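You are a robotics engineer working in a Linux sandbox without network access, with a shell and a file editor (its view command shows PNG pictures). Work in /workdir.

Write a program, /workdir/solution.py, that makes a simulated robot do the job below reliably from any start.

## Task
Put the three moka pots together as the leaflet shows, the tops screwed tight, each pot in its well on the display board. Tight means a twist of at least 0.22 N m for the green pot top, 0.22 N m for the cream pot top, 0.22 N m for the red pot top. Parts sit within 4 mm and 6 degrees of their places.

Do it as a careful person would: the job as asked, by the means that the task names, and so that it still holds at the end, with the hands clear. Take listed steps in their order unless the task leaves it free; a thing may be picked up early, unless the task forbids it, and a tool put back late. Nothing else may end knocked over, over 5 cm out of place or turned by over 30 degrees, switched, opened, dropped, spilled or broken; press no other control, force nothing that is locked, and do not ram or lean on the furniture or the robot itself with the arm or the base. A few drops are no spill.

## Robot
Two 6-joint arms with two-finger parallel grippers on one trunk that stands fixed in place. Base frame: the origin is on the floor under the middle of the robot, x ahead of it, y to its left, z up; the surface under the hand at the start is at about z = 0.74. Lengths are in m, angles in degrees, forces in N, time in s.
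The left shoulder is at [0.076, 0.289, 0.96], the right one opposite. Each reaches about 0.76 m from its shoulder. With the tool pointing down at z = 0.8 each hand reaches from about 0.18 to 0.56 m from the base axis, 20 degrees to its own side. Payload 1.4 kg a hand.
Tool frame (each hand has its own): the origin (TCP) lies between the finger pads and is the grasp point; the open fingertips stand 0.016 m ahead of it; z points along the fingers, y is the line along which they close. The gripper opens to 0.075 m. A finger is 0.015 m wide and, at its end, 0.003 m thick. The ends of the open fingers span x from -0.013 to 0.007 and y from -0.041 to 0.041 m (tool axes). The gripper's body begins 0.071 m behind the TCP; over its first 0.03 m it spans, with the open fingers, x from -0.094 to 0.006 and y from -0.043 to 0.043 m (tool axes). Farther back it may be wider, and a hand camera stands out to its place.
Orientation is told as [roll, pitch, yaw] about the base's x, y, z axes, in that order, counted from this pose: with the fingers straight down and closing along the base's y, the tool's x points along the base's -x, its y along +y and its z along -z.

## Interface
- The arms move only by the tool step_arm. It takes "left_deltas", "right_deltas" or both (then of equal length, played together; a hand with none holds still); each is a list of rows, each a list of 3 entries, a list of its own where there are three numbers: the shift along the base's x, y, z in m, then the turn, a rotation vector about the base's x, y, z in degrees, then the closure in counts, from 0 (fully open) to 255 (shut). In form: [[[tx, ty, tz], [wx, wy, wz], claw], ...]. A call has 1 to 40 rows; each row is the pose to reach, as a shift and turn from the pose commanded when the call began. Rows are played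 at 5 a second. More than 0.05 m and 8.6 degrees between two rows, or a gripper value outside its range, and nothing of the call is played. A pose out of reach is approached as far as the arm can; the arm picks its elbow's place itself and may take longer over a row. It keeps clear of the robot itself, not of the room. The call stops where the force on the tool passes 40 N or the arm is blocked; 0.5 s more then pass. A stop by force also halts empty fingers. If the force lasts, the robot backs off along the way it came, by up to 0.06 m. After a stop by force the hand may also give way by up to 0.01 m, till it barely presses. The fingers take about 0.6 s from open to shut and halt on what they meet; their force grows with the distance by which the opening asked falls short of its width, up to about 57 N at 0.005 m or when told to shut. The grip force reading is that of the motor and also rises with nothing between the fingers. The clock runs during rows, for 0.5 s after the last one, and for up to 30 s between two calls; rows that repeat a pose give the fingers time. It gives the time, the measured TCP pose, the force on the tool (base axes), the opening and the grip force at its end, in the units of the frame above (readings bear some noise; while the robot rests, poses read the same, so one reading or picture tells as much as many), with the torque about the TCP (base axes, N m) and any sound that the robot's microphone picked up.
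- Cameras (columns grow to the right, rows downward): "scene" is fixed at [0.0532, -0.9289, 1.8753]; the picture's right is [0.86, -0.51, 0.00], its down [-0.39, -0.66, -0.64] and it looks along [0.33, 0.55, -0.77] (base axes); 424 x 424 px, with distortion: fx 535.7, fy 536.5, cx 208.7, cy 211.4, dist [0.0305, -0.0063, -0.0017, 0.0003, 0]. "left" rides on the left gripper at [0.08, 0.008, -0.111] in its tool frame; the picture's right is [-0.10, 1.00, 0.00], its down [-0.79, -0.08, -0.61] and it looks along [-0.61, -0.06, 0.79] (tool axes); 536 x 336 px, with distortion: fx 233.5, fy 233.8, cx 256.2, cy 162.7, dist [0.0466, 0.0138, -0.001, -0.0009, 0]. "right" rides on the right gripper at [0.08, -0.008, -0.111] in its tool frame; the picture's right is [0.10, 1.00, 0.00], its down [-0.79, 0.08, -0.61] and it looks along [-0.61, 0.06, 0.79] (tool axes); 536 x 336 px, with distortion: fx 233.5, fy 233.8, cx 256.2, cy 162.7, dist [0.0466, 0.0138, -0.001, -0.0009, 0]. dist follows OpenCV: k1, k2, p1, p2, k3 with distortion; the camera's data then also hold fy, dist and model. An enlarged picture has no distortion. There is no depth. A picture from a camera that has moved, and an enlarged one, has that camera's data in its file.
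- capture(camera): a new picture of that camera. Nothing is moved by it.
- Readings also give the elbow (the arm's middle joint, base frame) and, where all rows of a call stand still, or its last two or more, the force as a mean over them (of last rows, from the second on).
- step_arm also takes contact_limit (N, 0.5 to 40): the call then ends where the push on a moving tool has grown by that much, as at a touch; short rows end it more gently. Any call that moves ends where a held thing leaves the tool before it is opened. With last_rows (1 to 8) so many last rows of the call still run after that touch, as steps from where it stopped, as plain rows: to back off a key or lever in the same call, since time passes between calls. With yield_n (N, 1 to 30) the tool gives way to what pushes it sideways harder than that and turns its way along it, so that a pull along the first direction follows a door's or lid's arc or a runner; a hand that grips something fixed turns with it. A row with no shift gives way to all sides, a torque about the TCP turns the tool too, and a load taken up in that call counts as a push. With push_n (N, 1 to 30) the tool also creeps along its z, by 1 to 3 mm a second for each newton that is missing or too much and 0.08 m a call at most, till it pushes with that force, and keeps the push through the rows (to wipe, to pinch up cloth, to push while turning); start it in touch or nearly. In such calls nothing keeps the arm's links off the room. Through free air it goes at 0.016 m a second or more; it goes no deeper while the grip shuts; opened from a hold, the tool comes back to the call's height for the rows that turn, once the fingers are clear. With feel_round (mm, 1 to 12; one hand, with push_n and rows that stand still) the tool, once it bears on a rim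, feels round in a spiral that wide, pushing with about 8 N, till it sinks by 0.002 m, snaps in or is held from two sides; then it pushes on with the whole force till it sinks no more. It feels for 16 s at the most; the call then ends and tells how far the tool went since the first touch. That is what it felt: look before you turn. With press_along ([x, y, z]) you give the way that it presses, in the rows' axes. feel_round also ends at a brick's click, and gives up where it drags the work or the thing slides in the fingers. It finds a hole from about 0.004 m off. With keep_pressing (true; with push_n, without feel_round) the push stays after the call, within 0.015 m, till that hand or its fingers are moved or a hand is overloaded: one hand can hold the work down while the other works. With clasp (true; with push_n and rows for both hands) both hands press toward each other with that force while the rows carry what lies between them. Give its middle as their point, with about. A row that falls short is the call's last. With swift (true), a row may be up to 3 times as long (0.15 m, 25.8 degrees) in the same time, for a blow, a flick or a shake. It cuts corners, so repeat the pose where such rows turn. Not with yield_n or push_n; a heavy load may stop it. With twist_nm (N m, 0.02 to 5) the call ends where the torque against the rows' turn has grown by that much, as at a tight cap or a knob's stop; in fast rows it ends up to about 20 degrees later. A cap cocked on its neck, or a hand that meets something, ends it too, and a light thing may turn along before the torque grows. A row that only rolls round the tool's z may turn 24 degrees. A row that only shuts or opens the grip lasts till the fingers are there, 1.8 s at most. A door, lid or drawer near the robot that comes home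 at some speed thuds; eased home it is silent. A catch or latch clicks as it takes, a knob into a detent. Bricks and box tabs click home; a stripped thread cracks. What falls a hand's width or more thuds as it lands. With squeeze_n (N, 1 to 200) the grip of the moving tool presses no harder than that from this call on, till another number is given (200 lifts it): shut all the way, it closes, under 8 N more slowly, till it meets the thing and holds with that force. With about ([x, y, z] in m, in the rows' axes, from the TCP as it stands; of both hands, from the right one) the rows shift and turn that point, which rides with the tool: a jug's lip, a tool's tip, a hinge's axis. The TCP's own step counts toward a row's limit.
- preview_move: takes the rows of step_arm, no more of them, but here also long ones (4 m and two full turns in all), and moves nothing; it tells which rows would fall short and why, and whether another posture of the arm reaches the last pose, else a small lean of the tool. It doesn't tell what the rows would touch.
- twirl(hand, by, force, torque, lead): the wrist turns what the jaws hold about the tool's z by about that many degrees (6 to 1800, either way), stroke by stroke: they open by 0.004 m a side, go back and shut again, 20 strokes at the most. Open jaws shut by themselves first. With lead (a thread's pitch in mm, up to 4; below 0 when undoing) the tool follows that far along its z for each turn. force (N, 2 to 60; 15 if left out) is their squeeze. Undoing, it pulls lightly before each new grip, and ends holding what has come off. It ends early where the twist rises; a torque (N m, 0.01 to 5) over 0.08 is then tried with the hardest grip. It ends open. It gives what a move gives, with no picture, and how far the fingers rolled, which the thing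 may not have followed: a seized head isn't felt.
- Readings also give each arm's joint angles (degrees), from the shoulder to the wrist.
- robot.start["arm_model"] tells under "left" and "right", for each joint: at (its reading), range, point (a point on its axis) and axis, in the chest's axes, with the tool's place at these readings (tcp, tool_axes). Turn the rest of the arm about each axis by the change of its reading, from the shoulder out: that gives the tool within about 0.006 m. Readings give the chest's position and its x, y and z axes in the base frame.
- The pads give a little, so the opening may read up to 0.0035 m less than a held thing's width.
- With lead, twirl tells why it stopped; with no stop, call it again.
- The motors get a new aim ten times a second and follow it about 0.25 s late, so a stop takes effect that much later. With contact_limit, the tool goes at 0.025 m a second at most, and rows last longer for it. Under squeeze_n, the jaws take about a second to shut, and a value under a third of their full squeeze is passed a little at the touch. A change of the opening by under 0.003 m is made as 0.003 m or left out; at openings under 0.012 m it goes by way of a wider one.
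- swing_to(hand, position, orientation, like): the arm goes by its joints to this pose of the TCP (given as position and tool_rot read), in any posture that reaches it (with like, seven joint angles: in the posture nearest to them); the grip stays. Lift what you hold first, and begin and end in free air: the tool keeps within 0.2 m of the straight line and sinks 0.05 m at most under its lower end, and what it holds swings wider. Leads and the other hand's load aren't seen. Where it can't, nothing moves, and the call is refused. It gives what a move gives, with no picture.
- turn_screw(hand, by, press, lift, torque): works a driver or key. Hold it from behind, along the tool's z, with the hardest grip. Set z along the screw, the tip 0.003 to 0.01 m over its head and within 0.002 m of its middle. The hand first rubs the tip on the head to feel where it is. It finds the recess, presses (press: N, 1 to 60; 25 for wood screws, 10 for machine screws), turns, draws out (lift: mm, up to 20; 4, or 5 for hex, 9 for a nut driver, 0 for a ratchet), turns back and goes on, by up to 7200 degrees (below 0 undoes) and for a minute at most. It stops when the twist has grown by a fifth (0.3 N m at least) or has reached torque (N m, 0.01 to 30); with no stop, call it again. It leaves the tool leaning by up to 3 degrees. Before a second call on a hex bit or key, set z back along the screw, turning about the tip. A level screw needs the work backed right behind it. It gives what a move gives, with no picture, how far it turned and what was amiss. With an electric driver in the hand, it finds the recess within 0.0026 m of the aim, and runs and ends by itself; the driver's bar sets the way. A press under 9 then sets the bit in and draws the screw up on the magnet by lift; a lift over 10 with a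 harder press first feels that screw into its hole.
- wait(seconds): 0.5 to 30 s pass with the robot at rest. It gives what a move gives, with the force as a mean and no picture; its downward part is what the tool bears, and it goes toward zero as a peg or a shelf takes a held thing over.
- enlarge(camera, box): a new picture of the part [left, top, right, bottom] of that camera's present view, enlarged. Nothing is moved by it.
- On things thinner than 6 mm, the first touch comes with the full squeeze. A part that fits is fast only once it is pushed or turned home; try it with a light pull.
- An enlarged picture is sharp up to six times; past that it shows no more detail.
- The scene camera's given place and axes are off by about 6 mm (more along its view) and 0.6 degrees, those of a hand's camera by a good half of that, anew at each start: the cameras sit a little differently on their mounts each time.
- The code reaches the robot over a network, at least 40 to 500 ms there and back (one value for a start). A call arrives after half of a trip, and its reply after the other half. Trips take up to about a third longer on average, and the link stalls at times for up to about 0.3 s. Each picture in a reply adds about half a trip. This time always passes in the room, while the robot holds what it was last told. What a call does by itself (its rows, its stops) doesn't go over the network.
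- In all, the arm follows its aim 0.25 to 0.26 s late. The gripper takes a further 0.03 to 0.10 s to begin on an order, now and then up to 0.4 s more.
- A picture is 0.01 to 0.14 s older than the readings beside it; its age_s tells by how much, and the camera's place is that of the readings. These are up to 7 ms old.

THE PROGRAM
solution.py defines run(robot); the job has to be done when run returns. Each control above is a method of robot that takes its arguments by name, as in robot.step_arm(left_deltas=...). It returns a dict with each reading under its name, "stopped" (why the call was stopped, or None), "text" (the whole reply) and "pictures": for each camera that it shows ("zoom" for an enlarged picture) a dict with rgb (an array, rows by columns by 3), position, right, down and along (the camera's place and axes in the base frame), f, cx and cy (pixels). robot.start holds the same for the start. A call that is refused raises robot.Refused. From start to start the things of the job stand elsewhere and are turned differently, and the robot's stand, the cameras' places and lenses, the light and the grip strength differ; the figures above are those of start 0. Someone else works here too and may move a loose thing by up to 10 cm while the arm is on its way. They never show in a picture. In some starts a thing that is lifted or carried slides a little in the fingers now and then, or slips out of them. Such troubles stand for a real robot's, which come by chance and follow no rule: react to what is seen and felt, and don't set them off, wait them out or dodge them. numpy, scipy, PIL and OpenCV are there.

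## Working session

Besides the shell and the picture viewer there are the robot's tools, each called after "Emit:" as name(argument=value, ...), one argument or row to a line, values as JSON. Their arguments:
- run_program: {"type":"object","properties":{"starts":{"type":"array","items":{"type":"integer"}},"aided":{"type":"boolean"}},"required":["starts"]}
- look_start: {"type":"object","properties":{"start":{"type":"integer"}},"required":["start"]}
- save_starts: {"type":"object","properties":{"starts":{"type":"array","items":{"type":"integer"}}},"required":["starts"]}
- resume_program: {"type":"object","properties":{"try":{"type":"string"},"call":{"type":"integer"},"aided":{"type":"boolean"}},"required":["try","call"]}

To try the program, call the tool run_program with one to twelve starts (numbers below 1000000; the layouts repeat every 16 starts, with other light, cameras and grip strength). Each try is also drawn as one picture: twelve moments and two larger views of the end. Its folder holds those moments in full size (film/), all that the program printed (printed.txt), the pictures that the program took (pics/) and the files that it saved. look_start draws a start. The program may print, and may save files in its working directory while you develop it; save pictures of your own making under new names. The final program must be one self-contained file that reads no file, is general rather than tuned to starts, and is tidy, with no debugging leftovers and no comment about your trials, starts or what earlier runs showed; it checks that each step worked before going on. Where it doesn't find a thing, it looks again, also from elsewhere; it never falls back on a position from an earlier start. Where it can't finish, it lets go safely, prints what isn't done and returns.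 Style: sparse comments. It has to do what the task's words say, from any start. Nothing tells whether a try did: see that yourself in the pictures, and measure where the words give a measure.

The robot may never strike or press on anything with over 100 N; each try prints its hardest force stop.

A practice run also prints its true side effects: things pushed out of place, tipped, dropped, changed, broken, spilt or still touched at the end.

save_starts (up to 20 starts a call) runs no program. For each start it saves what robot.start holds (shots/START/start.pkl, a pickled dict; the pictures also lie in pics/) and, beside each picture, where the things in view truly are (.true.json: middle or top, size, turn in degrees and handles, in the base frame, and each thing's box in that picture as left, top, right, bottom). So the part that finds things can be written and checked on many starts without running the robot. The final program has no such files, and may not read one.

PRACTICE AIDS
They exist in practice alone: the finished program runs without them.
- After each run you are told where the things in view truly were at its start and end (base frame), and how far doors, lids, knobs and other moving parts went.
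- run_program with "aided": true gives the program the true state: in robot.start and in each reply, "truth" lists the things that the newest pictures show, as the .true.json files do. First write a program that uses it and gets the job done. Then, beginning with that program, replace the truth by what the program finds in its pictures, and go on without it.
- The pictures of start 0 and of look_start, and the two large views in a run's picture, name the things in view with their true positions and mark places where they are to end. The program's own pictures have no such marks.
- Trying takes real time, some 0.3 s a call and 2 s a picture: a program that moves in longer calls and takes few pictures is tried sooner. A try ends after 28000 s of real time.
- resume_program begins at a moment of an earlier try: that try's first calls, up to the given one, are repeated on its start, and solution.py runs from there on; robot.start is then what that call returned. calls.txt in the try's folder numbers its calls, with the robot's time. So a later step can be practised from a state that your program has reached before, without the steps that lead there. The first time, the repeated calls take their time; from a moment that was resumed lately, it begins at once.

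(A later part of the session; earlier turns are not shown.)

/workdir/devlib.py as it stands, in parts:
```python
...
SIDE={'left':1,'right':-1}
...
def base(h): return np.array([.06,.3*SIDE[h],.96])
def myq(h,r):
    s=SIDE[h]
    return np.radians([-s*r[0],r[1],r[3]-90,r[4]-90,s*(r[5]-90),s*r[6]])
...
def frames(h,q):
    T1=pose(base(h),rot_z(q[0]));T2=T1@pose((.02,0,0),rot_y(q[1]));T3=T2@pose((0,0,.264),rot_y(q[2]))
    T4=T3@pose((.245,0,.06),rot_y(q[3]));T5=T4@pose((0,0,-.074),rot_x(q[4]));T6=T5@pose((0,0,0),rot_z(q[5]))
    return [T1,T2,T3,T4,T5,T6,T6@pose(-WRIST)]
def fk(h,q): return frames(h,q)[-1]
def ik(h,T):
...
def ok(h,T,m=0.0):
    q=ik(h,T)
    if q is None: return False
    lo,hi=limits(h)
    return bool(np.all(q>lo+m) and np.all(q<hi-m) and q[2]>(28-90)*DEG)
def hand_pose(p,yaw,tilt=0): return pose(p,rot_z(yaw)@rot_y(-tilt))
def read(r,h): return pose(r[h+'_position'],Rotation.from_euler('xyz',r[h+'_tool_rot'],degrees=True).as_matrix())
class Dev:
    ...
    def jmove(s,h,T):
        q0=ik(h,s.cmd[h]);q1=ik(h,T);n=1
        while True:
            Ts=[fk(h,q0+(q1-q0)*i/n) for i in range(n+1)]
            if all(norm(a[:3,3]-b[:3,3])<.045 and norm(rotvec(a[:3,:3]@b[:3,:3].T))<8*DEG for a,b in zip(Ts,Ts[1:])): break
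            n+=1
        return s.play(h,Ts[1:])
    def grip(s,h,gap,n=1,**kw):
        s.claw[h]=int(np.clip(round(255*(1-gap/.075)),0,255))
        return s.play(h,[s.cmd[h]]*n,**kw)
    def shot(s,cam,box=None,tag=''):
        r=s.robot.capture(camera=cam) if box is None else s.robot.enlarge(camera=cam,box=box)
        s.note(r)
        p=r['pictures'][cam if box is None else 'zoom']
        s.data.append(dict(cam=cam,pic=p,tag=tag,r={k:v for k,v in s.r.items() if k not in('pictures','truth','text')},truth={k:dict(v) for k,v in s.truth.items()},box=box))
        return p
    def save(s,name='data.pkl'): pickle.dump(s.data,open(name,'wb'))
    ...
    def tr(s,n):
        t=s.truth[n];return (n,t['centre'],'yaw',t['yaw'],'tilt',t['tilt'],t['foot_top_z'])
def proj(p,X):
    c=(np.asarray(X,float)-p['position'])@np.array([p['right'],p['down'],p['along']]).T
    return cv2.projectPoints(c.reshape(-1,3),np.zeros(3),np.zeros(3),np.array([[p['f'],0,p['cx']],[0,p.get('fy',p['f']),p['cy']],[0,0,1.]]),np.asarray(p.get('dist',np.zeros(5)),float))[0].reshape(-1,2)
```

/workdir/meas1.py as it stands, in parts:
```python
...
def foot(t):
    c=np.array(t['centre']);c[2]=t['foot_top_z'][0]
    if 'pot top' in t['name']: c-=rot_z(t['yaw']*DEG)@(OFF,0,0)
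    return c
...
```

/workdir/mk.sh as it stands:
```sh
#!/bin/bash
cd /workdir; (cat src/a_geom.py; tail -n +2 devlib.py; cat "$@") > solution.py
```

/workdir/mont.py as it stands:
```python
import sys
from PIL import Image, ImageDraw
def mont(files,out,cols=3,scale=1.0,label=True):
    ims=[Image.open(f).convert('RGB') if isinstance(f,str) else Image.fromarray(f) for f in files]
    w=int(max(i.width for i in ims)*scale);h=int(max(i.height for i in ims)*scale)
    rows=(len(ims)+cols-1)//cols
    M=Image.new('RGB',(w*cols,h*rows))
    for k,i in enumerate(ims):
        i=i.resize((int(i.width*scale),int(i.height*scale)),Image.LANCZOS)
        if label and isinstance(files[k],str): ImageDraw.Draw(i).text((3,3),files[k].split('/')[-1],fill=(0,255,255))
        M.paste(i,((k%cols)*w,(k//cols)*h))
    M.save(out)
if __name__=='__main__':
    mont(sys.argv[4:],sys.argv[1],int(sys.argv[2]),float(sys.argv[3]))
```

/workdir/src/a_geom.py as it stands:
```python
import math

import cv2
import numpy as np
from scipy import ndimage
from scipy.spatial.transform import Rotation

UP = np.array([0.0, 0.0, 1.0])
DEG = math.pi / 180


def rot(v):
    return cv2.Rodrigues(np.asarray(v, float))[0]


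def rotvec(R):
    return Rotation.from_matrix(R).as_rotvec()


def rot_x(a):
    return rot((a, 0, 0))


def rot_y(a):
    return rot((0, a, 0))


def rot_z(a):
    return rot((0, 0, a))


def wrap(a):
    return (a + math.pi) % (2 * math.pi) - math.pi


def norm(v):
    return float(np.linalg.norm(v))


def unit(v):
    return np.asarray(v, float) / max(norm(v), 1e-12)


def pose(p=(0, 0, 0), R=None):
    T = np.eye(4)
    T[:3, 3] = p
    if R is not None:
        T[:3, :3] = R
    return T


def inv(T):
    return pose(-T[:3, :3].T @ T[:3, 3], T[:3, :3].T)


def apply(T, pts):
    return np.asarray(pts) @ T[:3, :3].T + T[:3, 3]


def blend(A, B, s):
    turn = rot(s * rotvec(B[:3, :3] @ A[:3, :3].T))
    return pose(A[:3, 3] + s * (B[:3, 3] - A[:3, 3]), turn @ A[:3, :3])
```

View /workdir/tmp/a.png

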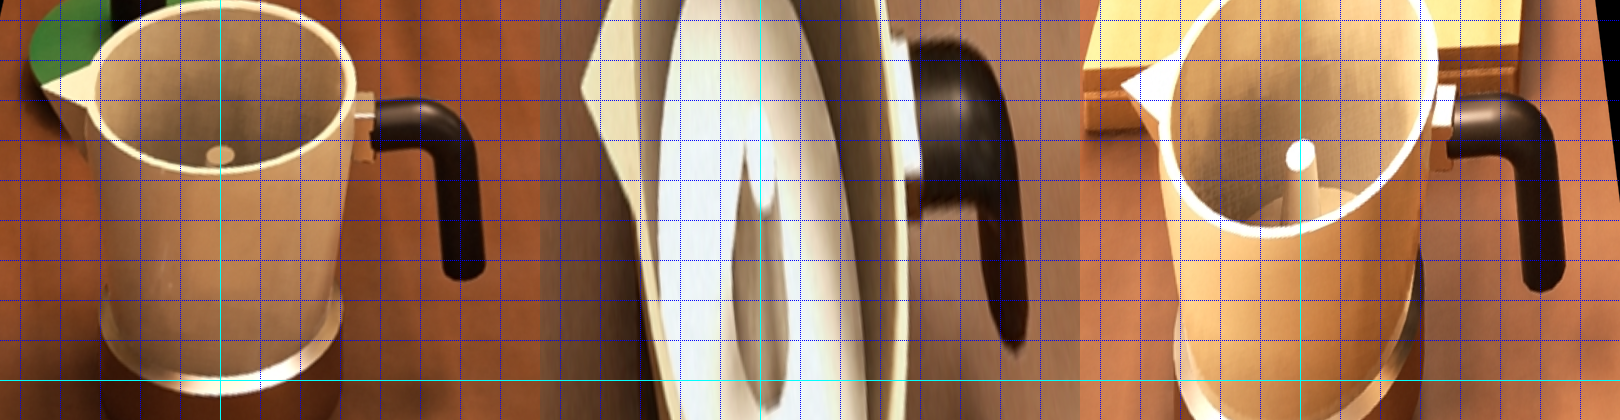

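```bash
cd /workdir
cat > src/b_shapes.py <<'EOF'


# ---------------------------------------------------------------- the things of the job

SIZES = ("small", "medium", "large")
COLOURS = ("green", "cream", "red")
KINDS = ("boiler", "funnel", "plate", "top", "lid")


def circle(r, z, n):
    a = np.linspace(0, 2 * math.pi, n, endpoint=False)
    c, s = np.cos(a), np.sin(a)
    return np.stack([r * c, r * s, z + 0 * a], 1), np.stack([-s, c, 0 * a], 1)


def segment(a, b, n):
    a, b = np.asarray(a, float), np.asarray(b, float)
    return a + np.linspace(0.06, 0.94, n)[:, None] * (b - a), np.tile(unit(b - a), (n, 1))


class Round:
    """A turned part, given in mm as (radius, height) above the middle of its foot."""

    def __init__(self, kind, size):
        self.kind, self.size = kind, size
        self.name = f"{(COLOURS if kind in ('top', 'lid') else SIZES)[size]} {kind}"
        n = 23.5 + 3.5 * size
        if kind == "boiler":
            h, b = 52 + 8 * size, 32 + 5 * size
            profile = [(0, 0), (b - 2, 0), (b, 2), (b - 0.3, 11), (n + 2.1, h - 13), (n, h - 12),
                       (n, h - 1), (n - 0.8, h), (n - 2.7, h), (n - 2.7, 3), (0, 3)]
            rings = [(n - 2.7, h, 1), (n - 0.8, h, 0.7), (n + 2.1, h - 13, 0.7), (b, 2, 0.3), (b - 0.3, 11, 0)]
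            flanks = [3]
        elif kind == "funnel":
            h, cup = 44 + 8 * size, 28.2 + 5 * size
            profile = [(0, 0), (4.5, 0), (4.5, cup - 9), (n - 3.9, cup), (n - 3.9, h - 1.2),
                       (n - 1, h - 1.2), (n - 1, h), (n - 5.3, h), (n - 5.3, cup), (0, cup)]
            rings = [(n - 5.3, h, 1), (n - 1, h, 1), (n - 3.9, cup, 0.5), (n - 5.3, cup, 0.3)]
            flanks = [3]
        elif kind == "plate":
            h = 7.5
            profile = [(0, 0), (n - 8, 0), (n - 7, 2.6), (n - 0.6, 2.6), (n - 0.6, 6.6), (n - 1.5, h), (0, h)]
            rings = [(n - 7.1, h, 1), (n - 0.6, 6.6, 0.7), (n - 0.6, 2.6, 0.5)]
            flanks = []
        elif kind == "top":
            h = 66 + 8 * size
            profile = [(0, 16), (n + 1.2, 16), (n + 1.2, 0), (n + 3.5, 0), (n + 3.5, 18.2), (n + 0.2, 20.3),
                       (n + 7, h), (n + 4.4, h), (n - 1.6, 18.3), (6, 18.3), (3.5, h - 17.6), (0, h - 17.6)]
            rings = [(n + 4.4, h, 1), (n + 7, h, 1), (3.5, h - 17.6, 1), (n + 3.5, 18.2, 0.7),
                     (n + 0.2, 20.3, 0.6), (n + 3.5, 0, 0.3), (n - 1.6, 18.3, 0.5)]
            flanks = [5]
        else:
            h = 29
            profile = [(0, 0), (n + 2, 0), (n + 3, 5), (n + 7, 5), (n + 7, 7), (8, 14), (8, 24),
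                       (7, 27), (4, 28.6), (0, h)]
            rings = [(n + 7, 7, 1), (8, 14, 0.7), (8, 24, 0)]
            flanks = [5]
        self.height = h / 1000
        self.profile = np.array(profile) / 1000
        self.radius = self.profile[:, 0].max()
        self.neck = n / 1000
        self.rings = [(r / 1000, z / 1000, w) for r, z, w in rings if w]
        self.flanks = flanks
        self.mark = np.array([0, 0, self.rings[0][1]])

    def hides(self, pts, eye):
        """Which of the points (own frame) the body hides from the eye."""
        d = eye - pts
        length = np.linalg.norm(d, axis=1, keepdims=True)
        d = d / length
        (r0, z0), (dr, dz) = self.profile[:-1].T, np.diff(self.profile, axis=0).T
        dz = np.where(dz == 0, 1e-5, dz)
        k = dr / dz
        u, v = r0 + k * (pts[:, 2:] - z0), k * d[:, 2:]
        a = (d[:, :2] ** 2).sum(1, keepdims=True) - v * v + 1e-12
        b = (pts[:, :2] * d[:, :2]).sum(1, keepdims=True) - u * v
        disc = b * b - a * ((pts[:, :2] ** 2).sum(1, keepdims=True) - u * u)
        hit = np.zeros(len(pts), bool)
        for sign in (-1, 1):
            t = (-b + sign * np.sqrt(np.abs(disc))) / a
            s = (pts[:, 2:] + t * d[:, 2:] - z0) / dz
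            hit |= ((disc > 0) & (t > 0.0003) & (t < length) & (s >= 0) & (s <= 1)).any(1)
        return hit

    def outline(self, eye, spacing=0.002):
        """Points, tangents and weights of the edges that are seen from the eye."""
        pieces = [(*circle(r, z, max(12, int(2 * math.pi * r / spacing))), w) for r, z, w in self.rings]
        for i in self.flanks:
            (r0, z0), (r1, z1) = self.profile[i], self.profile[i + 1]
            c = (r0 + (r1 - r0) / (z1 - z0) * (eye[2] - z0)) / max(norm(eye[:2]), 1e-6)
            for side in (-1, 1) if abs(c) < 0.95 else ():
                R = rot_z(math.atan2(eye[1], eye[0]) + side * math.acos(c))
                count = max(2, int((z1 - z0) * norm(eye[:2]) / norm(eye) / spacing))
                pieces.append((*segment(R @ (r0, 0, z0), R @ (r1, 0, z1), count), 0.4))
        pts, tangents, weights = joined(pieces)
        seen = ~self.hides(pts, eye)
        return pts[seen], tangents[seen], weights[seen]


def joined(pieces):
    return (np.vstack([p[0] for p in pieces]), np.vstack([p[1] for p in pieces]),
            np.concatenate([np.full(len(p[0]), float(p[2])) for p in pieces]))


class Board:
    kind, name = "board", "display board"
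    half = np.array([0.19, 0.06])
    height, floor, radius = 0.018, 0.011, 0.2
    wells = np.array([[-0.135, 0.005, 0], [-0.005, 0.005, 0], [0.13, 0.005, 0]])
    well_radii = (0.0333, 0.0383, 0.0433)
    mark = np.array([0, 0, height])

    def hides(self, pts, eye):
        d = eye - pts
        through = pts + d * ((self.height - pts[:, 2]) / d[:, 2])[:, None]
        open_air = (np.linalg.norm(through[:, None, :2] - self.wells[:, :2], axis=2) < self.well_radii).any(1)
        return (pts[:, 2] < self.height - 0.0003) & (np.abs(through[:, :2]) < self.half).all(1) & ~open_air

    def outline(self, eye, spacing=0.002):
        pieces = []
        for centre, r in zip(self.wells, self.well_radii):
            pts, tangents = circle(r, self.height, int(4 * r / spacing))
            pieces.append((pts + centre, tangents, 1))
        corners = [(*(self.half * s), self.height) for s in ((1, 1), (-1, 1), (-1, -1), (1, -1))]
        for a, b in zip(corners, corners[1:] + corners[:1]):
            pieces.append((*segment(a, b, int(math.dist(a, b) / spacing / 2)), 1))
        return joined(pieces)
EOF
cat > src/c_view.py <<'EOF'


# ---------------------------------------------------------------- pictures

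def sample(image, uv):
    flat = np.asarray(uv, np.float32).reshape(-1, 2)
    rows = -(-len(flat) // 1024)
    grid = np.resize(flat, (max(rows, 1), 1024, 2))
    out = cv2.remap(image, grid, None, cv2.INTER_LINEAR, borderMode=cv2.BORDER_REPLICATE)
    return out.reshape(-1, *image.shape[2:])[:len(flat)].reshape(*np.shape(uv)[:-1], *image.shape[2:])


class View:
    """A picture with its lens; all points are given in the camera's own frame."""

    def __init__(self, picture):
        self.rgb = np.asarray(picture["rgb"], np.float32)
        self.size = np.array(self.rgb.shape[1::-1])
        self.focal = np.array([picture["f"], picture.get("fy", picture["f"])])
        self.centre = np.array([picture["cx"], picture["cy"]]) - 0.5
        self.dist = np.asarray(picture.get("dist", np.zeros(5)), float)
        axes = np.array([picture["right"], picture["down"], picture["along"]]).T
        self.given = pose(picture["position"], Rotation.from_matrix(axes).as_matrix())
        self.smooth = cv2.GaussianBlur(self.rgb, (0, 0), 0.7)
        self.clear = np.ones(self.rgb.shape[:2], np.float32)
        self.clear[:3] = self.clear[-3:] = self.clear[:, :3] = self.clear[:, -3:] = 0
        self.fields = {}

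    def project(self, pts):
        pts = np.asarray(pts)
        xy = np.clip(pts[..., :2] / np.maximum(pts[..., 2:], 1e-3), -3, 3)
        if self.dist.any():
            k1, k2, p1, p2, k3 = self.dist
            x, y = xy[..., 0], xy[..., 1]
            rr = np.minimum(x * x + y * y, 2.2)
            gain = 1 + rr * (k1 + rr * (k2 + rr * k3))
            xy = np.stack([x * gain + 2 * p1 * x * y + p2 * (rr + 2 * x * x),
                           y * gain + 2 * p2 * x * y + p1 * (rr + 2 * y * y)], -1)
        return xy * self.focal + self.centre

    def rays(self, uv):
        xy = (np.asarray(uv, float).reshape(-1, 1, 2) - self.centre) / self.focal
        xy = cv2.undistortPoints(xy, np.eye(3), self.dist)[:, 0]
        return np.column_stack([xy, np.ones(len(xy))])

    def trace(self, pts, tangents):
        """Pixels and unit normals of edge points."""
        uv = self.project(pts)
        t = self.project(pts + 1e-4 * tangents) - uv
        t /= np.linalg.norm(t, axis=-1, keepdims=True) + 1e-12
        return uv, t[..., ::-1] * (1, -1)

    def field(self, blur=0.0):
        """Edge strength, saturated, as a vector at twice the edge normal's angle."""
        if blur not in self.fields:
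            if blur:
                self.fields[blur] = cv2.GaussianBlur(self.field(), (0, 0), blur)
            else:
                tone = np.log(self.smooth + 40)
                gx, gy = cv2.Scharr(tone, -1, 1, 0) / 32, cv2.Scharr(tone, -1, 0, 1) / 32
                f = np.dstack([(gx * gx - gy * gy).sum(2), (2 * gx * gy).sum(2)])
                power = np.linalg.norm(f, axis=2)
                self.fields[blur] = f / (0.5 * power + cv2.GaussianBlur(power, (0, 0), 2) + 0.03 ** 2)[..., None]
        return self.fields[blur]

    def support(self, uv, normals, blur=0.0):
        f = sample(self.field(blur), uv)
        nx, ny = normals[..., 0], normals[..., 1]
        return f[..., 0] * (nx * nx - ny * ny) + f[..., 1] * 2 * nx * ny

    def edges(self, uv, normals, reach):
        """Offset of the nearest clear edge along each normal, and its weight."""
        steps = np.arange(-math.ceil(reach) - 1.5, math.ceil(reach) + 1.6, 0.5)
        line = uv[:, None] + steps[:, None] * normals[:, None]
        along = (normals[:, ::-1] * (1, -1))[:, None]
        colour = sum(sample(self.smooth, line + k * along) for k in (-1, 0, 1)) / 3
        slope = np.linalg.norm(colour[:, 3:] - colour[:, :-3], axis=2) / 1.5
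        where = (steps[3:] + steps[:-3])[1:-1] / 2
        before, here, after = slope[:, :-2], slope[:, 1:-1], slope[:, 2:]
        peak = (here >= before) & (here > after)
        best = (peak * np.sqrt(here) * np.exp(-0.5 * (where / (0.7 * reach)) ** 2)).argmax(1)
        i = np.arange(len(uv))
        a, b, c = before[i, best], here[i, best], after[i, best]
        offset = where[best] + 0.25 * np.clip((c - a) / (2 * b - a - c + 1e-6), -1, 1)
        return offset, peak[i, best] * b * b / (b * b + 50)


def shifted(T, x, pivot):
    """T moved by x: a shift, and a turn about the pivot, both in the frame that T lies in."""
    R = rot(x[3:])
    return pose(pivot + x[:3] - R @ pivot, R) @ T


def visible_outline(view, shape, T, blockers=(), spacing=0.002):
    pts, tangents, weights = shape.outline(inv(T)[:3, 3], spacing)
    pts, tangents = apply(T, pts), tangents @ T[:3, :3].T
    seen = (sample(view.clear, view.project(pts)) > 0.99) & (pts[:, 2] > 0.02)
    for other, place in blockers:
        back = inv(place)
        seen &= ~other.hides(apply(back, pts), back[:3, 3])
    share = weights[seen].sum() / max(weights.sum(), 1e-9)
    return pts[seen], tangents[seen], weights[seen], share


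def edge_equations(view, pts, tangents, weights, pivot, reach):
    """Normal equations for the small motion about the pivot that lays the points on edges."""
    uv, normals = view.trace(pts, tangents)
    offset, strength = view.edges(uv, normals, reach)
    slope = np.stack([((view.project(pts + 1e-5 * e) - uv) * normals).sum(1) for e in np.eye(3)], 1) / 1e-5
    J = np.hstack([slope, np.cross(pts - pivot, slope)])
    w = weights * strength / (1 + (offset / (0.35 * reach)) ** 2) ** 2
    return J.T @ (J * w[:, None]), J.T @ (w * offset), w.sum() / max(weights.sum(), 1e-9)
EOF
cat > cal1.py <<'EOF'
from devlib import *
exec(open('src/b_shapes.py').read());exec(open('src/c_view.py').read())
from mont import mont
np.set_printoptions(precision=2,suppress=True,linewidth=170)
def tsize(n): return 0 if ('small' in n or 'green' in n) else 1 if ('medium' in n or 'cream' in n) else 2
def tshape(n): return Board() if 'board' in n else Round(n.split()[-1],tsize(n))
def tpose(t):
    c=np.array(t['centre']);c[2]=t['foot_top_z'][0];R=rot_z(t['yaw']*DEG)
    if 'pot top' in t['name']: c-=R@(.011,0,0)
    return pose(c,R)
def draw(view,pts,im=None,s=1,col=(0,255,255)):
    if im is None: im=cv2.resize(view.rgb.astype(np.uint8),None,fx=s,fy=s,interpolation=cv2.INTER_CUBIC)
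    for u in np.round((view.project(pts)+.5)*s-.5).astype(int):
        if 0<=u[0]<im.shape[1] and 0<=u[1]<im.shape[0]: im[u[1],u[0]]=col
    return im
def allpts(v,C,objs):
    o=[visible_outline(v,s,inv(C)@T,[(s2,inv(C)@T2) for s2,T2 in objs if s2 is not s and norm(T[:3,3]-T2[:3,3])<.25]) for s,T in objs]
    return o
def fitcam(v,objs):
    C=v.given.copy()
    o=allpts(v,C,objs);P,Tn,W=[np.concatenate([x[k] for x in o])[::5] for k in range(3)]
    x=np.zeros(3)
    for w,n,bl in ((7,21,2.5),(1,7,1.2)):
        g=np.linspace(-w,w,n)*DEG;G=x+np.stack(np.meshgrid(g,g,g[::2]),-1).reshape(-1,3)
        Rs=Rotation.from_rotvec(G).as_matrix()
        sc=np.concatenate([(v.support(*v.trace(np.einsum('kij,nj->kni',R,P),np.einsum('kij,nj->kni',R,Tn)),bl)*W).mean(1) for R in np.array_split(Rs,10)])
        x=G[sc.argmax()]
    E=pose(R=rot(x))@inv(C)
    for reach in (5,4,3,2.5,2,1.5,1.5):
        o=allpts(v,inv(E),objs);P,Tn,W=[np.concatenate([x[k] for x in o]) for k in range(3)]
        for it in range(3):
            H,g,q=edge_equations(v,P,Tn,W,np.zeros(3),reach)
            dx=np.linalg.solve(H+np.diag([1e5]*3+[1e3]*3),g);M=shifted(np.eye(4),dx,np.zeros(3));E=M@E;P=apply(M,P);Tn=Tn@M[:3,:3].T
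    return inv(E),q
def handmask(v):
    m=(cv2.GaussianBlur(v.rgb,(0,0),1).max(2)<60).astype(np.uint8);m[:115]=0;m[245:]=1
    v.clear*=1-cv2.dilate(cv2.morphologyEx(m,cv2.MORPH_OPEN,np.ones((7,7))),np.ones((7,7)))
if __name__=='__main__':
  import sys
  out={};ims=[]
  for run in sys.argv[1:]:
    D=pickle.load(open(f'runs/{run}/data.pkl','rb'));out=[]
    for d in D:
        if d['cam']=='scene' or d['box']: continue
        v=View(d['pic']);handmask(v);objs=[(tshape(n),tpose(t)) for n,t in d['truth'].items()]
        C,q=fitcam(v,objs);h=d['cam']
        X=inv(read(d['r'],h))@v.given
        Ht=C@inv(X);Hr=read(d['r'],h)
        if run==sys.argv[1]: print(run,h,'%.2f'%q,'q',np.round(myq(h,d['r'][h+'_joint angles'])/DEG),'dp',(Ht[:3,3]-Hr[:3,3])*1e3,'dR hand',rotvec(Hr[:3,:3].T@Ht[:3,:3])/DEG)
        out.append((h,C,q,v.given,d['r']))
        ims.append(draw(v,np.vstack([x[0] for x in allpts(v,C,objs)])[::2]))
    pickle.dump(out,open(f'tmp/cal_{run}.pkl','wb'))
  mont(ims[1:18:3],'tmp/a.png',3)
EOF
time python3 cal1.py 004_start0 004_start7 004_start9
```

```text
004_start0 left 0.48 q [ 24.   6.  -0.  -6.  -0. -23.] dp [-0.93  0.47 -3.53] dR hand [ 0.17 -0.82  0.54]
004_start0 left 0.53 q [ 1. -0.  8. -7. -0. -1.] dp [3.07 0.16 0.91] dR hand [0.48 0.08 0.32]
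004_start0 left 0.53 q [-28.   9.  -2.  -6.  -0.  28.] dp [ 2.62  0.5  -0.54] dR hand [ 0.26 -0.15  0.29]
004_start0 left 0.52 q [-35.  50. -41. -10. -15. -87.] dp [-0.87 -0.56  0.4 ] dR hand [0.53 1.06 0.64]
004_start0 left 0.55 q [-39.  61. -59.  -4. -15. -84.] dp [-2.74 -2.55 -0.33] dR hand [0.5  1.02 0.39]
004_start0 left 0.50 q [-45.  50. -38. -12.  -0. -73.] dp [-2.69 -2.97 -1.74] dR hand [0.36 0.59 0.41]
004_start0 left 0.46 q [-31.  26. -11. -28. -21. -58.] dp [-1.45 -2.11  0.78] dR hand [0.76 1.07 0.45]
004_start0 left 0.44 q [-27.  10.   2. -28. -20. -51.] dp [-1.54 -2.87  2.35] dR hand [0.83 0.94 0.17]
004_start0 left 0.49 q [-40.  36. -32. -15. -11. -46.] dp [-1.71 -3.7   0.25] dR hand [0.77 0.76 0.46]
004_start0 left 0.43 q [-29.  14.  19. -51. -18. -44.] dp [ 0.54 -1.8   1.13] dR hand [0.63 0.82 0.22]
004_start0 left 0.45 q [-43.  34. -24. -22.  -9. -33.] dp [ 0.29 -2.36  1.06] dR hand [0.6  0.74 0.5 ]
004_start0 left 0.42 q [-42.  22.   8. -52. -11. -26.] dp [-1.72 -2.05  0.03] dR hand [1.17 0.53 0.06]
004_start0 left 0.43 q [-46.  22. -12. -24.  -3. -11.] dp [-0.28 -2.69  0.94] dR hand [1.14 0.48 0.35]
004_start0 left 0.47 q [-50.  22.  -8. -29.   2.  10.] dp [ 0.29 -0.98 -0.46] dR hand [ 0.91 -0.11  0.46]
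004_start0 left 0.61 q [-42.  55. -48.  -8.   0.  16.] dp [ 3.18 -0.92 -0.54] dR hand [0.84 0.1  0.57]
004_start0 left 0.49 q [-55.  49. -34. -26.  10.  44.] dp [ 0.8  -0.3  -1.34] dR hand [0.51 0.01 0.28]
004_start0 left 0.51 q [-39.  46. -34. -13.   0.  81.] dp [ 2.27  3.21 -1.31] dR hand [ 0.22 -0.1   0.41]
004_start0 right 0.46 q [-24.   6.   0.  -7.   0.  23.] dp [-1.76 -5.5   6.39] dR hand [-0.7  -1.85 -0.86]
004_start0 right 0.43 q [ 0.  0.  6. -7.  0.  0.] dp [-2.3  -1.95  6.22] dR hand [-0.12 -2.31 -0.89]
004_start0 right 0.45 q [ 29.   9.  -2.  -7.   0. -28.] dp [-3.63  2.87  5.62] dR hand [ 0.5  -2.3  -0.86]
004_start0 right 0.42 q [  38.   31.   -4.  -16.  -22. -115.] dp [-2.53  7.94  4.29] dR hand [ 2.64  0.18 -2.09]
004_start0 right 0.49 q [ -3.  19.  12. -30.  -0. -95.] dp [-0.24  0.01  7.09] dR hand [ 2.44 -0.53 -1.16]
004_start0 right 0.41 q [ 15.  23.  -0. -22.  -0. -59.] dp [-2.36  1.62  5.8 ] dR hand [ 1.63 -1.91 -0.95]
004_start0 right 0.38 q [  8.  15. -10.  -5.  -0. -57.] dp [-2.93  1.12  6.68] dR hand [ 1.86 -1.75 -0.91]
004_start0 right 0.41 q [ 10.  19.  -2. -17.  -0. -34.] dp [-2.08  0.44  6.67] dR hand [ 0.71 -2.36 -1.32]
004_start0 right 0.49 q [ 18.  18. -10.  -9.  -0. -14.] dp [-2.11  0.94  6.65] dR hand [-0.07 -2.23 -1.09]
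004_start0 right 0.54 q [ 17.  27.   0. -28.  -0.  15.] dp [-1.04  0.4   7.02] dR hand [-0.99 -1.78 -0.74]
004_start0 right 0.49 q [  3.  26.   6. -31.  -0.  28.] dp [-0.65 -1.88  6.87] dR hand [-1.19 -1.69 -0.81]
004_start0 right 0.53 q [  8.  17.  -2. -15.  -0.  46.] dp [-0.13 -1.89  7.19] dR hand [-1.75 -1.07 -0.95]
004_start0 right 0.48 q [ 26.  26.   2. -28.   0.  67.] dp [-0.04  1.93  7.58] dR hand [-2.09  0.05 -0.75]
004_start0 right 0.47 q [ -1.  16.  -2. -14.  -0.  79.] dp [ 1.09 -3.09  6.99] dR hand [-1.98 -0.11 -0.85]
004_start0 right 0.45 q [ 12.  18. -11.  -7.  -0.  80.] dp [-0.91 -1.62  6.79] dR hand [-2.36 -0.06 -0.97]
004_start0 right 0.49 q [  9.  18.   0. -18.  -0.  85.] dp [ 0.84 -0.69  7.58] dR hand [-2.07  0.27 -0.79]
004_start0 right 0.49 q [ 13.  17.   7. -24.   0. 108.] dp [ 0.33 -0.61  8.94] dR hand [-1.96  1.51 -1.1 ]
real	2m30.695s
user	2m22.187s
sys	0m10.072s
```

View /workdir/tmp/a.png

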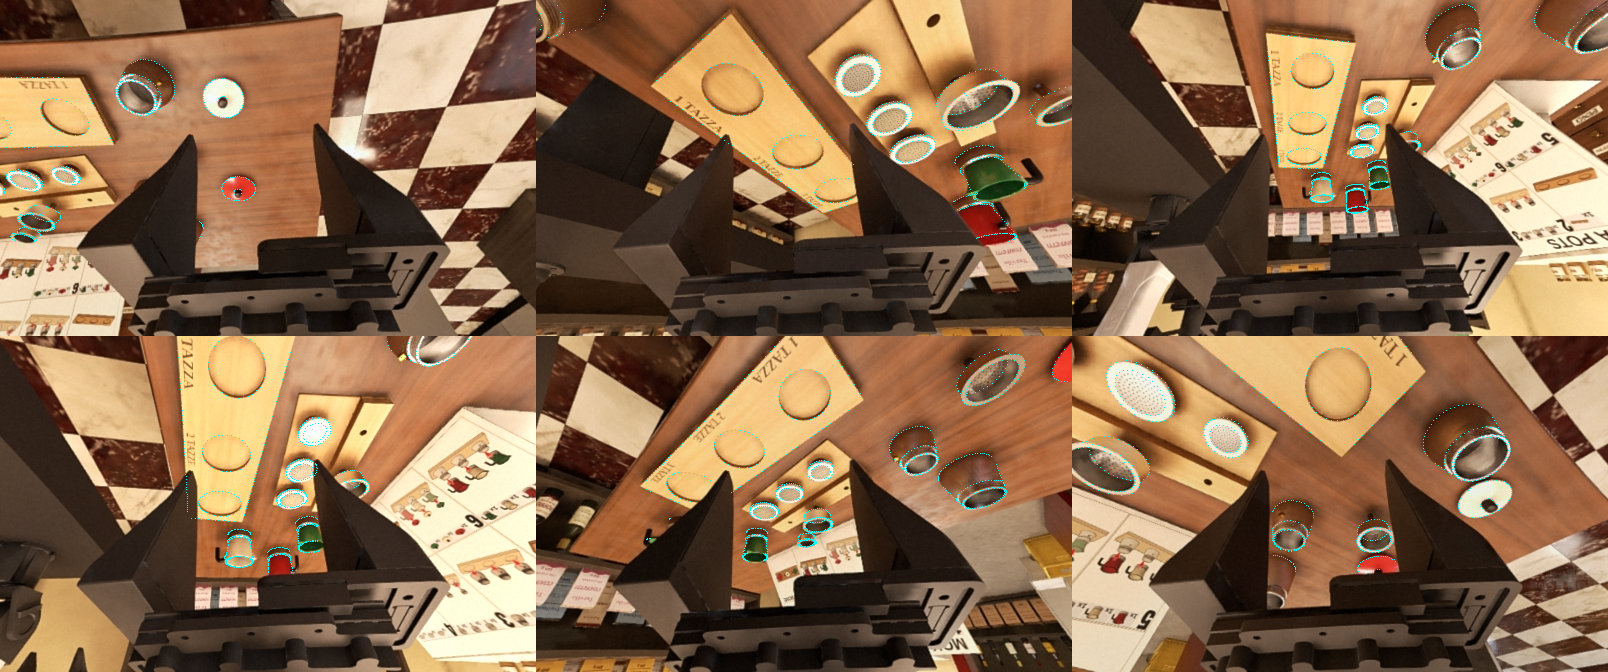

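```bash
cd /workdir && cat > cal2.py <<'EOF'
from cal1 import *
from scipy.optimize import least_squares
import sys
def torques(h,q,load=0):
    F=frames(h,q)
    ms=[(1,1.24,(0,0,.13)),(2,.85,(.12,0,.054)),(3,.46,(.005,0,-.054)),(4,.35,(.036,0,0)),(5,.55,(-.005,0,-.07))]
    ax=[(0,0,1),(0,1,0),(0,1,0),(0,1,0),(1,0,0),(0,0,1)]
    return np.array([sum(np.cross(apply(F[k],c)-F[j][:3,3],(0,0,-9.8*m))@(F[j][:3,:3]@ax[j]) for k,m,c in ms if k>=j) for j in range(6)])
for run in sys.argv[1:]:
  out=pickle.load(open(f'tmp/cal_{run}.pkl','rb'))
  for h in SIDE:
    o=[x for x in out if x[0]==h]
    Xs=[inv(read(x[4],h))@x[3] for x in o];X=pose(np.mean([x[:3,3] for x in Xs],0),Rotation.from_matrix([x[:3,:3] for x in Xs]).mean().as_matrix())
    Q=np.array([ik(h,x[3]@inv(X)) for x in o]);tau=np.array([torques(h,q) for q in Q])
    dirs=np.sign(np.diff(Q,axis=0,prepend=Q[:1]))*(np.abs(np.diff(Q,axis=0,prepend=Q[:1]))>.02)
    for mode in range(3):
      def res(x):
        r=[]
        for q,t,dr,ob in zip(Q,tau,dirs,o):
            qq=q+x[:6]*DEG
            if mode>=1: qq=qq+x[12:18]*t*DEG
            if mode>=2: qq=qq+x[18:24]*dr*DEG
            Hm=fk(h,qq)@pose(x[6:9]/1e3,rot(x[9:12]*DEG));Ht=ob[1]@inv(X)
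            Ra=rot_z(q[0])
            r.append(np.r_[(Ht[:3,3]-Hm[:3,3])@Ra*1e3,rotvec(Ht[:3,:3]@Hm[:3,:3].T)@Ra/DEG*4])
        return np.array(r)
      pri=np.r_[[2]*6,[3]*3,[.5]*3,[.1,.1,.1,.5,.5,.5],[.5]*6]
      x=least_squares(lambda x:np.r_[res(x).ravel()/.7,x/pri],np.zeros(24),loss='soft_l1').x
      r=res(x)
      print(run,h,mode,'rms',np.sqrt((r**2).mean(0))/(1,1,1,4,4,4),*(('\n    off',x[:6],'cam',x[6:12],'\n    sag',x[12:18],'play',x[18:]) if mode==2 else ()))
  print(X, tau.mean(0),tau.std(0))
EOF
python3 cal2.py 004_start0 004_start7 004_start9
```

```text
004_start0 left 0 rms [0.88 1.07 1.33 0.37 0.27 0.13]
004_start0 left 1 rms [0.81 1.07 1.11 0.35 0.2  0.13]
004_start0 left 2 rms [0.79 0.93 1.06 0.36 0.19 0.11] 
    off [-0.21 -1.21  0.57 -0.47  0.54  0.71] cam [ 3.07 -0.   -0.95  0.28  0.48  0.04] 
    sag [ 0.    0.09  0.02  0.32  0.2  -0.  ] play [ 0.04 -0.02  0.06  0.05 -0.1  -0.15]
004_start0 right 0 rms [0.91 1.97 1.32 0.22 0.18 0.15]
004_start0 right 1 rms [0.91 1.96 0.91 0.22 0.2  0.15]
004_start0 right 2 rms [0.89 1.84 0.88 0.23 0.19 0.16] 
    off [ 0.43 -2.73  2.13 -2.5  -0.66 -1.27] cam [-1.96 -1.69  6.51  0.2  -0.06 -0.1 ] 
    sag [-0.    0.12  0.02  0.3   0.08  0.  ] play [ 0.02  0.02  0.02  0.06 -0.17  0.02]
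[[-0.1   0.79  0.61 -0.08]
 [ 1.    0.08  0.06 -0.01]
 [ 0.    0.61 -0.79  0.11]
 [ 0.    0.    0.    1.  ]] [0.   6.73 4.5  0.12 0.01 0.  ] [0.   0.89 0.07 0.05 0.03 0.  ]
004_start7 left 0 rms [0.88 1.12 1.17 0.43 0.25 0.15]
004_start7 left 1 rms [0.83 1.12 0.6  0.43 0.2  0.15]
004_start7 left 2 rms [0.72 1.1  0.59 0.43 0.19 0.11] 
    off [-1.05 -2.27  1.43 -1.15  2.21  4.33] cam [ 4.21 -0.61  1.05 -0.15 -0.45  0.1 ] 
    sag [ 0.    0.16  0.02 -0.   -0.02  0.  ] play [-0.01 -0.12 -0.08  0.01  0.   -0.19]
004_start7 right 0 rms [1.71 1.48 1.37 0.3  0.39 0.12]
004_start7 right 1 rms [1.7  1.46 1.29 0.3  0.36 0.12]
004_start7 right 2 rms [1.73 1.33 1.22 0.28 0.37 0.1 ] 
    off [-0.13 -1.77  0.45 -0.61  1.46  1.63] cam [ 0.38  1.74 -2.75  0.24 -0.15  0.11] 
    sag [0.   0.1  0.06 0.24 0.02 0.  ] play [ 0.06  0.03 -0.06 -0.05 -0.29 -0.06]
[[-0.1   0.79  0.61 -0.08]
 [ 1.    0.08  0.06 -0.01]
 [ 0.    0.61 -0.79  0.11]
 [ 0.    0.    0.    1.  ]] [ 0.    5.52  4.46  0.14 -0.01  0.  ] [0.   0.53 0.09 0.03 0.03 0.  ]
004_start9 left 0 rms [1.45 1.07 1.31 0.59 0.49 0.15]
004_start9 left 1 rms [1.39 1.06 0.83 0.57 0.44 0.16]
004_start9 left 2 rms [1.05 0.98 0.87 0.58 0.51 0.16] 
    off [ 0.19 -2.27  1.03 -0.8   0.96  5.51] cam [-0.21  0.1  -0.4   0.04 -0.11  0.12] 
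    sag [ 0.    0.29  0.06  0.2  -0.46  0.  ] play [ 0.06  0.   -0.04  0.11 -0.1  -0.03]
004_start9 right 0 rms [1.37 4.23 2.17 0.21 0.4  0.25]
004_start9 right 1 rms [1.3  4.24 1.33 0.23 0.4  0.25]
004_start9 right 2 rms [1.21 4.06 1.32 0.23 0.39 0.24] 
    off [-0.45  3.25 -2.8   3.61 -2.13  1.42] cam [ 2.16 -1.87 -3.04  0.09 -0.44  0.04] 
    sag [ 0.   -0.12  0.04  0.03 -0.    0.  ] play [-0.05 -0.09 -0.07 -0.17  0.11 -0.03]
[[-0.1   0.79  0.61 -0.08]
 [ 1.    0.08  0.06 -0.01]
 [-0.    0.61 -0.79  0.11]
 [ 0.    0.    0.    1.  ]] [ 0.    6.21  4.62  0.21 -0.03  0.  ] [0.   1.82 0.1  0.12 0.04 0.  ]
```

```bash
cd /workdir && cat > cal3.py <<'EOF'
import sys;args=sys.argv[1:];sys.argv=sys.argv[:1]
from cal2 import *
AX=np.array([(0,0,1),(0,1,0),(0,1,0),(0,1,0),(1,0,0),(0,0,1.)])
def feats(h,q):
    F=frames(h,q);p=F[-1][:3,3];tau=torques(h,q)
    tw=lambda o,a:np.r_[np.cross(a,p-o)*DEG*1e3,a*4]
    tr=lambda a:np.r_[a,0,0,0]
    J=[tw(F[j][:3,3],F[j][:3,:3]@AX[j]) for j in range(6)]
    G=dict(off=J,sag=[J[j]*tau[j] for j in (1,2)],camt=[tr(a) for a in F[-1][:3,:3].T],camr=[tw(apply(F[-1],(-.08,0,.111)),a) for a in F[-1][:3,:3].T],
      baset=[tr(a) for a in np.eye(3)],baser=[tw(base(h),a) for a in np.eye(3)[:2]],
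      linkt=[tr(a) for j in range(5) for a in F[j][:3,:3].T],linkr=[tw(F[j+1][:3,3],a) for j in range(5) for a in F[j][:3,:3].T],
      gain=[J[j]*q[j] for j in range(6)],sin2=[J[j]*f(2*q[j]) for j in range(6) for f in (np.sin,np.cos)],
      pure=[np.r_[0,0,0,J[j][3:]] for j in range(6)],sagw=[J[j]*tau[j] for j in (3,4)],playg=[J[j]*np.tanh(tau[j]/.03) for j in (3,4)])
    return {k:np.array(v).T for k,v in G.items()}
sets=[]
for run in args:
  out=pickle.load(open(f'tmp/cal_{run}.pkl','rb'))
  for h in SIDE:
    o=[x for x in out if x[0]==h and x[2]>.3]
    Xs=[inv(read(x[4],h))@x[3] for x in o];X=pose(np.mean([x[:3,3] for x in Xs],0),Rotation.from_matrix([x[:3,:3] for x in Xs]).mean().as_matrix())
    Q=[ik(h,x[3]@inv(X)) for x in o];Fs=[feats(h,q) for q in Q];y=[];N=[]
    for ob,q in zip(o,Q):
        Ht=ob[1]@inv(X);Hm=ob[3]@inv(X);y.append(np.r_[(Ht[:3,3]-Hm[:3,3])*1e3,rotvec(Ht[:3,:3]@Hm[:3,:3].T)/DEG*4])
        C=ob[1];ray=C[:3,:3]@(0,-.25,1);piv=C[:3,3]+ray*(.77-C[2,3])/ray[2]
        N.append(np.array([np.r_[np.cross(a,Ht[:3,3]-piv)*DEG*1e3,a*4] for a in np.eye(3)[:2]]).T)
    from scipy.linalg import block_diag
    K={k:np.vstack([f[k] for f in Fs]) for k in Fs[0]};K={k:v@v.T for k,v in K.items()}
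    K['n_view']=block_diag(*[n@n.T for n in N]);K['n_t']=np.diag(np.tile([1,1,1,0,0,0.],len(o)));K['n_r']=np.diag(np.tile([0,0,0,16,16,16.],len(o)))
    for j in range(6): K['n_j%d'%j]=block_diag(*[np.outer(f['off'][:,j],f['off'][:,j]) for f in Fs])
    sets.append((np.concatenate(y),K))
keys=list(sets[0][1])
def nll(ls):
    s=np.exp(2*ls);v=0;g=np.zeros(len(keys))
    for y,K in sets:
        S=sum(a*K[k] for a,k in zip(s,keys))+1e-4*np.eye(len(y));Si=np.linalg.inv(S);a=Si@y
        v+=.5*y@a+.5*np.linalg.slogdet(S)[1];M=Si-np.outer(a,a)
        g+=[(M*K[k]).sum()*b for b,k in zip(s,keys)]
    return v,g
from scipy.optimize import minimize
r=minimize(nll,np.full(len(keys),-1.),jac=True,method='L-BFGS-B',bounds=[(-6,3)]*len(keys))
print(r.fun,{k:round(float(v),3) for k,v in zip(keys,np.exp(r.x))})
for y,K in sets:
    S=sum(a*K[k] for a,k in zip(np.exp(2*r.x),keys));Si=np.linalg.inv(S);a=Si@y
    e=np.array([np.linalg.solve(Si[i:i+6,i:i+6],a[i:i+6]) for i in range(0,len(y),6)]);print('loo',np.sqrt((e**2).mean(0))/(1,1,1,4,4,4))
EOF
python3 cal3.py 004_start0 004_start7 004_start9
```

```text
368.25211823185055 {'off': 1.285, 'sag': 0.016, 'camt': 1.898, 'camr': 0.237, 'baset': 4.55, 'baser': 0.781, 'linkt': 1.088, 'linkr': 0.003, 'gain': 0.052, 'sin2': 0.039, 'pure': 0.635, 'sagw': 1.563, 'playg': 0.088, 'n_view': 0.241, 'n_t': 0.544, 'n_r': 0.002, 'n_j0': 0.07, 'n_j1': 0.002, 'n_j2': 0.002, 'n_j3': 0.002, 'n_j4': 0.038, 'n_j5': 0.123}
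loo [1.27 0.79 1.27 0.18 0.3  0.14]
loo [0.66 1.04 0.63 0.2  0.21 0.15]
loo [1.11 0.84 0.66 0.2  0.24 0.13]
loo [1.76 1.08 0.87 0.22 0.49 0.11]
loo [1.3  0.48 0.97 0.15 0.41 0.15]
loo [0.67 1.27 1.   0.23 0.2  0.24]
```

```bash
cd /workdir
cat > exp_hand.py <<'EOF'
def run(robot):
    d=Dev(robot);h='left';S=robot.start['pictures']['scene']
    d.jmove(h,hand_pose((.30,.1,.93),0))
    for hh in SIDE:
        for g in (.075,.045,.02,0):
            d.grip(hh,g);d.shot(hh,tag='f');d.shot(hh,[170,90,350,202],tag='fz')
    rng=np.random.default_rng(0)
    for ax,g in ((1,0),(0,.075),(0,0.0)):
        best=None
        for k in range(20000):
            p=np.array([rng.uniform(.3,.5),rng.uniform(.25,.5),rng.uniform(.95,1.15)]);v=unit(S['position']-p)
            R=Rotation.align_vectors([v*rng.choice([-1,1]) if ax==1 else -v],[np.eye(3)[ax]])[0].as_matrix();R=rot(v*rng.uniform(-4,4))@R
            T=pose(p,R);u=proj(S,apply(T,[(0,0,-.03),(0,0,.26),(-.1,0,.12),(.1,0,.12),(0,.08,.1),(0,-.08,.1)]))
            if ok(h,T,8*DEG) and u.min()>10 and u.max()<414 and R[2,2]>.3:
                c=np.abs(ik(h,T)-ik(h,d.cmd[h])).sum()
                if best is None or c<best[0]: best=(c,T)
        T=best[1];d.jmove(h,T);d.grip(h,g)
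        for c,r in (((0,0,.11),.15),((0,0,.02),.05)):
            c=apply(T,c);u=proj(S,c)[0];w=min(211,S['f']*r/norm(c-S['position']));u=np.clip(u,w,424-w)
            d.shot('scene',[int(u[0]-w),int(u[1]-w),int(u[0]+w),int(u[1]+w)],tag='g%d'%ax)
    d.save()
EOF
./mk.sh exp_hand.py
```

```text
(no output)
```

Emit:
run_program(
  starts=[1],
  aided=true,
)

```text
start 1: the program crashed; ended at 13 s after 25 calls; force stops 0; side effects: none; picture: runs/006_start1/film.png
truly, at the start (base frame, m): beech display board middle [0.323, -0.068, 0.749], turned -92.0 degrees; small boiler middle [0.308, 0.346, 0.766], turned -130.0 degrees; small coffee funnel middle [0.57, -0.132, 0.768], turned -81.0 degrees; small filter plate middle [0.473, 0.015, 0.762], turned -81.0 degrees; green pot lid middle [0.293, -0.462, 0.754], turned 10.0 degrees; medium boiler middle [0.521, 0.142, 0.77], turned 164.0 degrees; medium coffee funnel middle [0.573, 0.027, 0.766], turned -81.0 degrees; medium filter plate middle [0.485, -0.064, 0.762], turned -81.0 degrees; cream pot lid middle [0.326, 0.207, 0.754], turned 99.0 degrees; large boiler middle [0.644, 0.191, 0.774], turned 92.0 degrees; large coffee funnel middle [0.558, -0.053, 0.776], turned -81.0 degrees; large filter plate middle [0.497, -0.143, 0.762], turned -81.0 degrees; red pot lid middle [0.548, 0.307, 0.754], turned 36.0 degrees; green pot top middle [0.561, -0.25, 0.773], turned -7.0 degrees; cream pot top middle [0.313, -0.339, 0.777], turned 9.0 degrees; red pot top middle [0.518, -0.401, 0.781], turned -128.0 degrees
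truly, at the end (base frame, m): beech display board middle [0.323, -0.068, 0.749], turned -92.0 degrees; small boiler middle [0.308, 0.346, 0.766], turned -130.0 degrees; small coffee funnel middle [0.57, -0.132, 0.768], turned -81.0 degrees; small filter plate middle [0.473, 0.015, 0.762], turned -81.0 degrees; green pot lid middle [0.293, -0.462, 0.754], turned 10.0 degrees; medium boiler middle [0.521, 0.142, 0.77], turned 164.0 degrees; medium coffee funnel middle [0.573, 0.027, 0.766], turned -81.0 degrees; medium filter plate middle [0.485, -0.064, 0.762], turned -81.0 degrees; cream pot lid middle [0.326, 0.207, 0.754], turned 99.0 degrees; large boiler middle [0.644, 0.191, 0.774], turned 92.0 degrees; large coffee funnel middle [0.558, -0.053, 0.776], turned -81.0 degrees; large filter plate middle [0.497, -0.143, 0.762], turned -81.0 degrees; red pot lid middle [0.548, 0.307, 0.754], turned 36.0 degrees; green pot top middle [0.561, -0.25, 0.773], turned -7.0 degrees; cream pot top middle [0.313, -0.339, 0.777], turned 9.0 degrees; red pot top middle [0.518, -0.401, 0.781], turned -128.0 degrees
Traceback (most recent call last):
  File "solution.py", line 159, in run
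    if ok(h,T,8*DEG) and u.min()>10 and u.max()<414 and R[2,2]>.3:
       ~~^^^^^^^^^^^
  File "solution.py", line 89, in ok
    q=ik(h,T)
  File "solution.py", line 85, in ik
    q2=math.atan2(r,z)-math.acos((.264**2+d*d-FORE**2)/(2*.264*d))
                       ~~~~~~~~~^^^^^^^^^^^^^^^^^^^^^^^^^^^^^^^^^^
ValueError: math domain error
```

```bash
cd /workdir && cat > hand1.py <<'EOF'
from cal1 import *
D=pickle.load(open('runs/006_start1/data.pkl','rb'));C=pickle.load(open('tmp/meas1.pkl','rb'))[1][0]
G=[d for d in D if d['tag'][0]=='g'];tiles=[]
for k,d in enumerate(G):
    v=View(d['pic']);T=read(d['r'],'left');ax=int(d['tag'][1])
    st,W,z0=((.5,130,235),(1/6,130/3,65))[k%2]
    X,Z=np.meshgrid(np.arange(-260,260)*st,z0-np.arange(520)*st)
    P=np.stack([X,0*X,Z] if ax==1 else [0*X,X,Z],-1)/1e3
    im=(255*(sample(v.rgb,v.project(apply(inv(C)@T,P)))/255)**.6).astype(np.uint8)
    g=20 if k%2==0 else 10
    im[np.abs((Z[:,0]+st/4)%g)<st/2,::3]=(0,0,255);im[::3,np.abs((X[0]+st/4)%g)<st/2]=(0,0,255)
    im[np.abs(Z[:,0])<st/2]=(0,255,255);im[:,260]=(0,255,255);tiles.append(im)
mont(tiles[::2]+tiles[1::2],'tmp/a.png',3)
mont([d['pic']['rgb'] for d in D if d['tag'][0]=='f' and d['cam']=='left'][:6],'tmp/b.png',3,.8)
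EOF
python3 hand1.py
```

```text
Traceback (most recent call last):
  File "/workdir/hand1.py", line 2, in <module>
    D=pickle.load(open('runs/006_start1/data.pkl','rb'));C=pickle.load(open('tmp/meas1.pkl','rb'))[1][0]
                  ~~~~^^^^^^^^^^^^^^^^^^^^^^^^^^^^^^^^^
FileNotFoundError: [Errno 2] No such file or directory: 'runs/006_start1/data.pkl'
```

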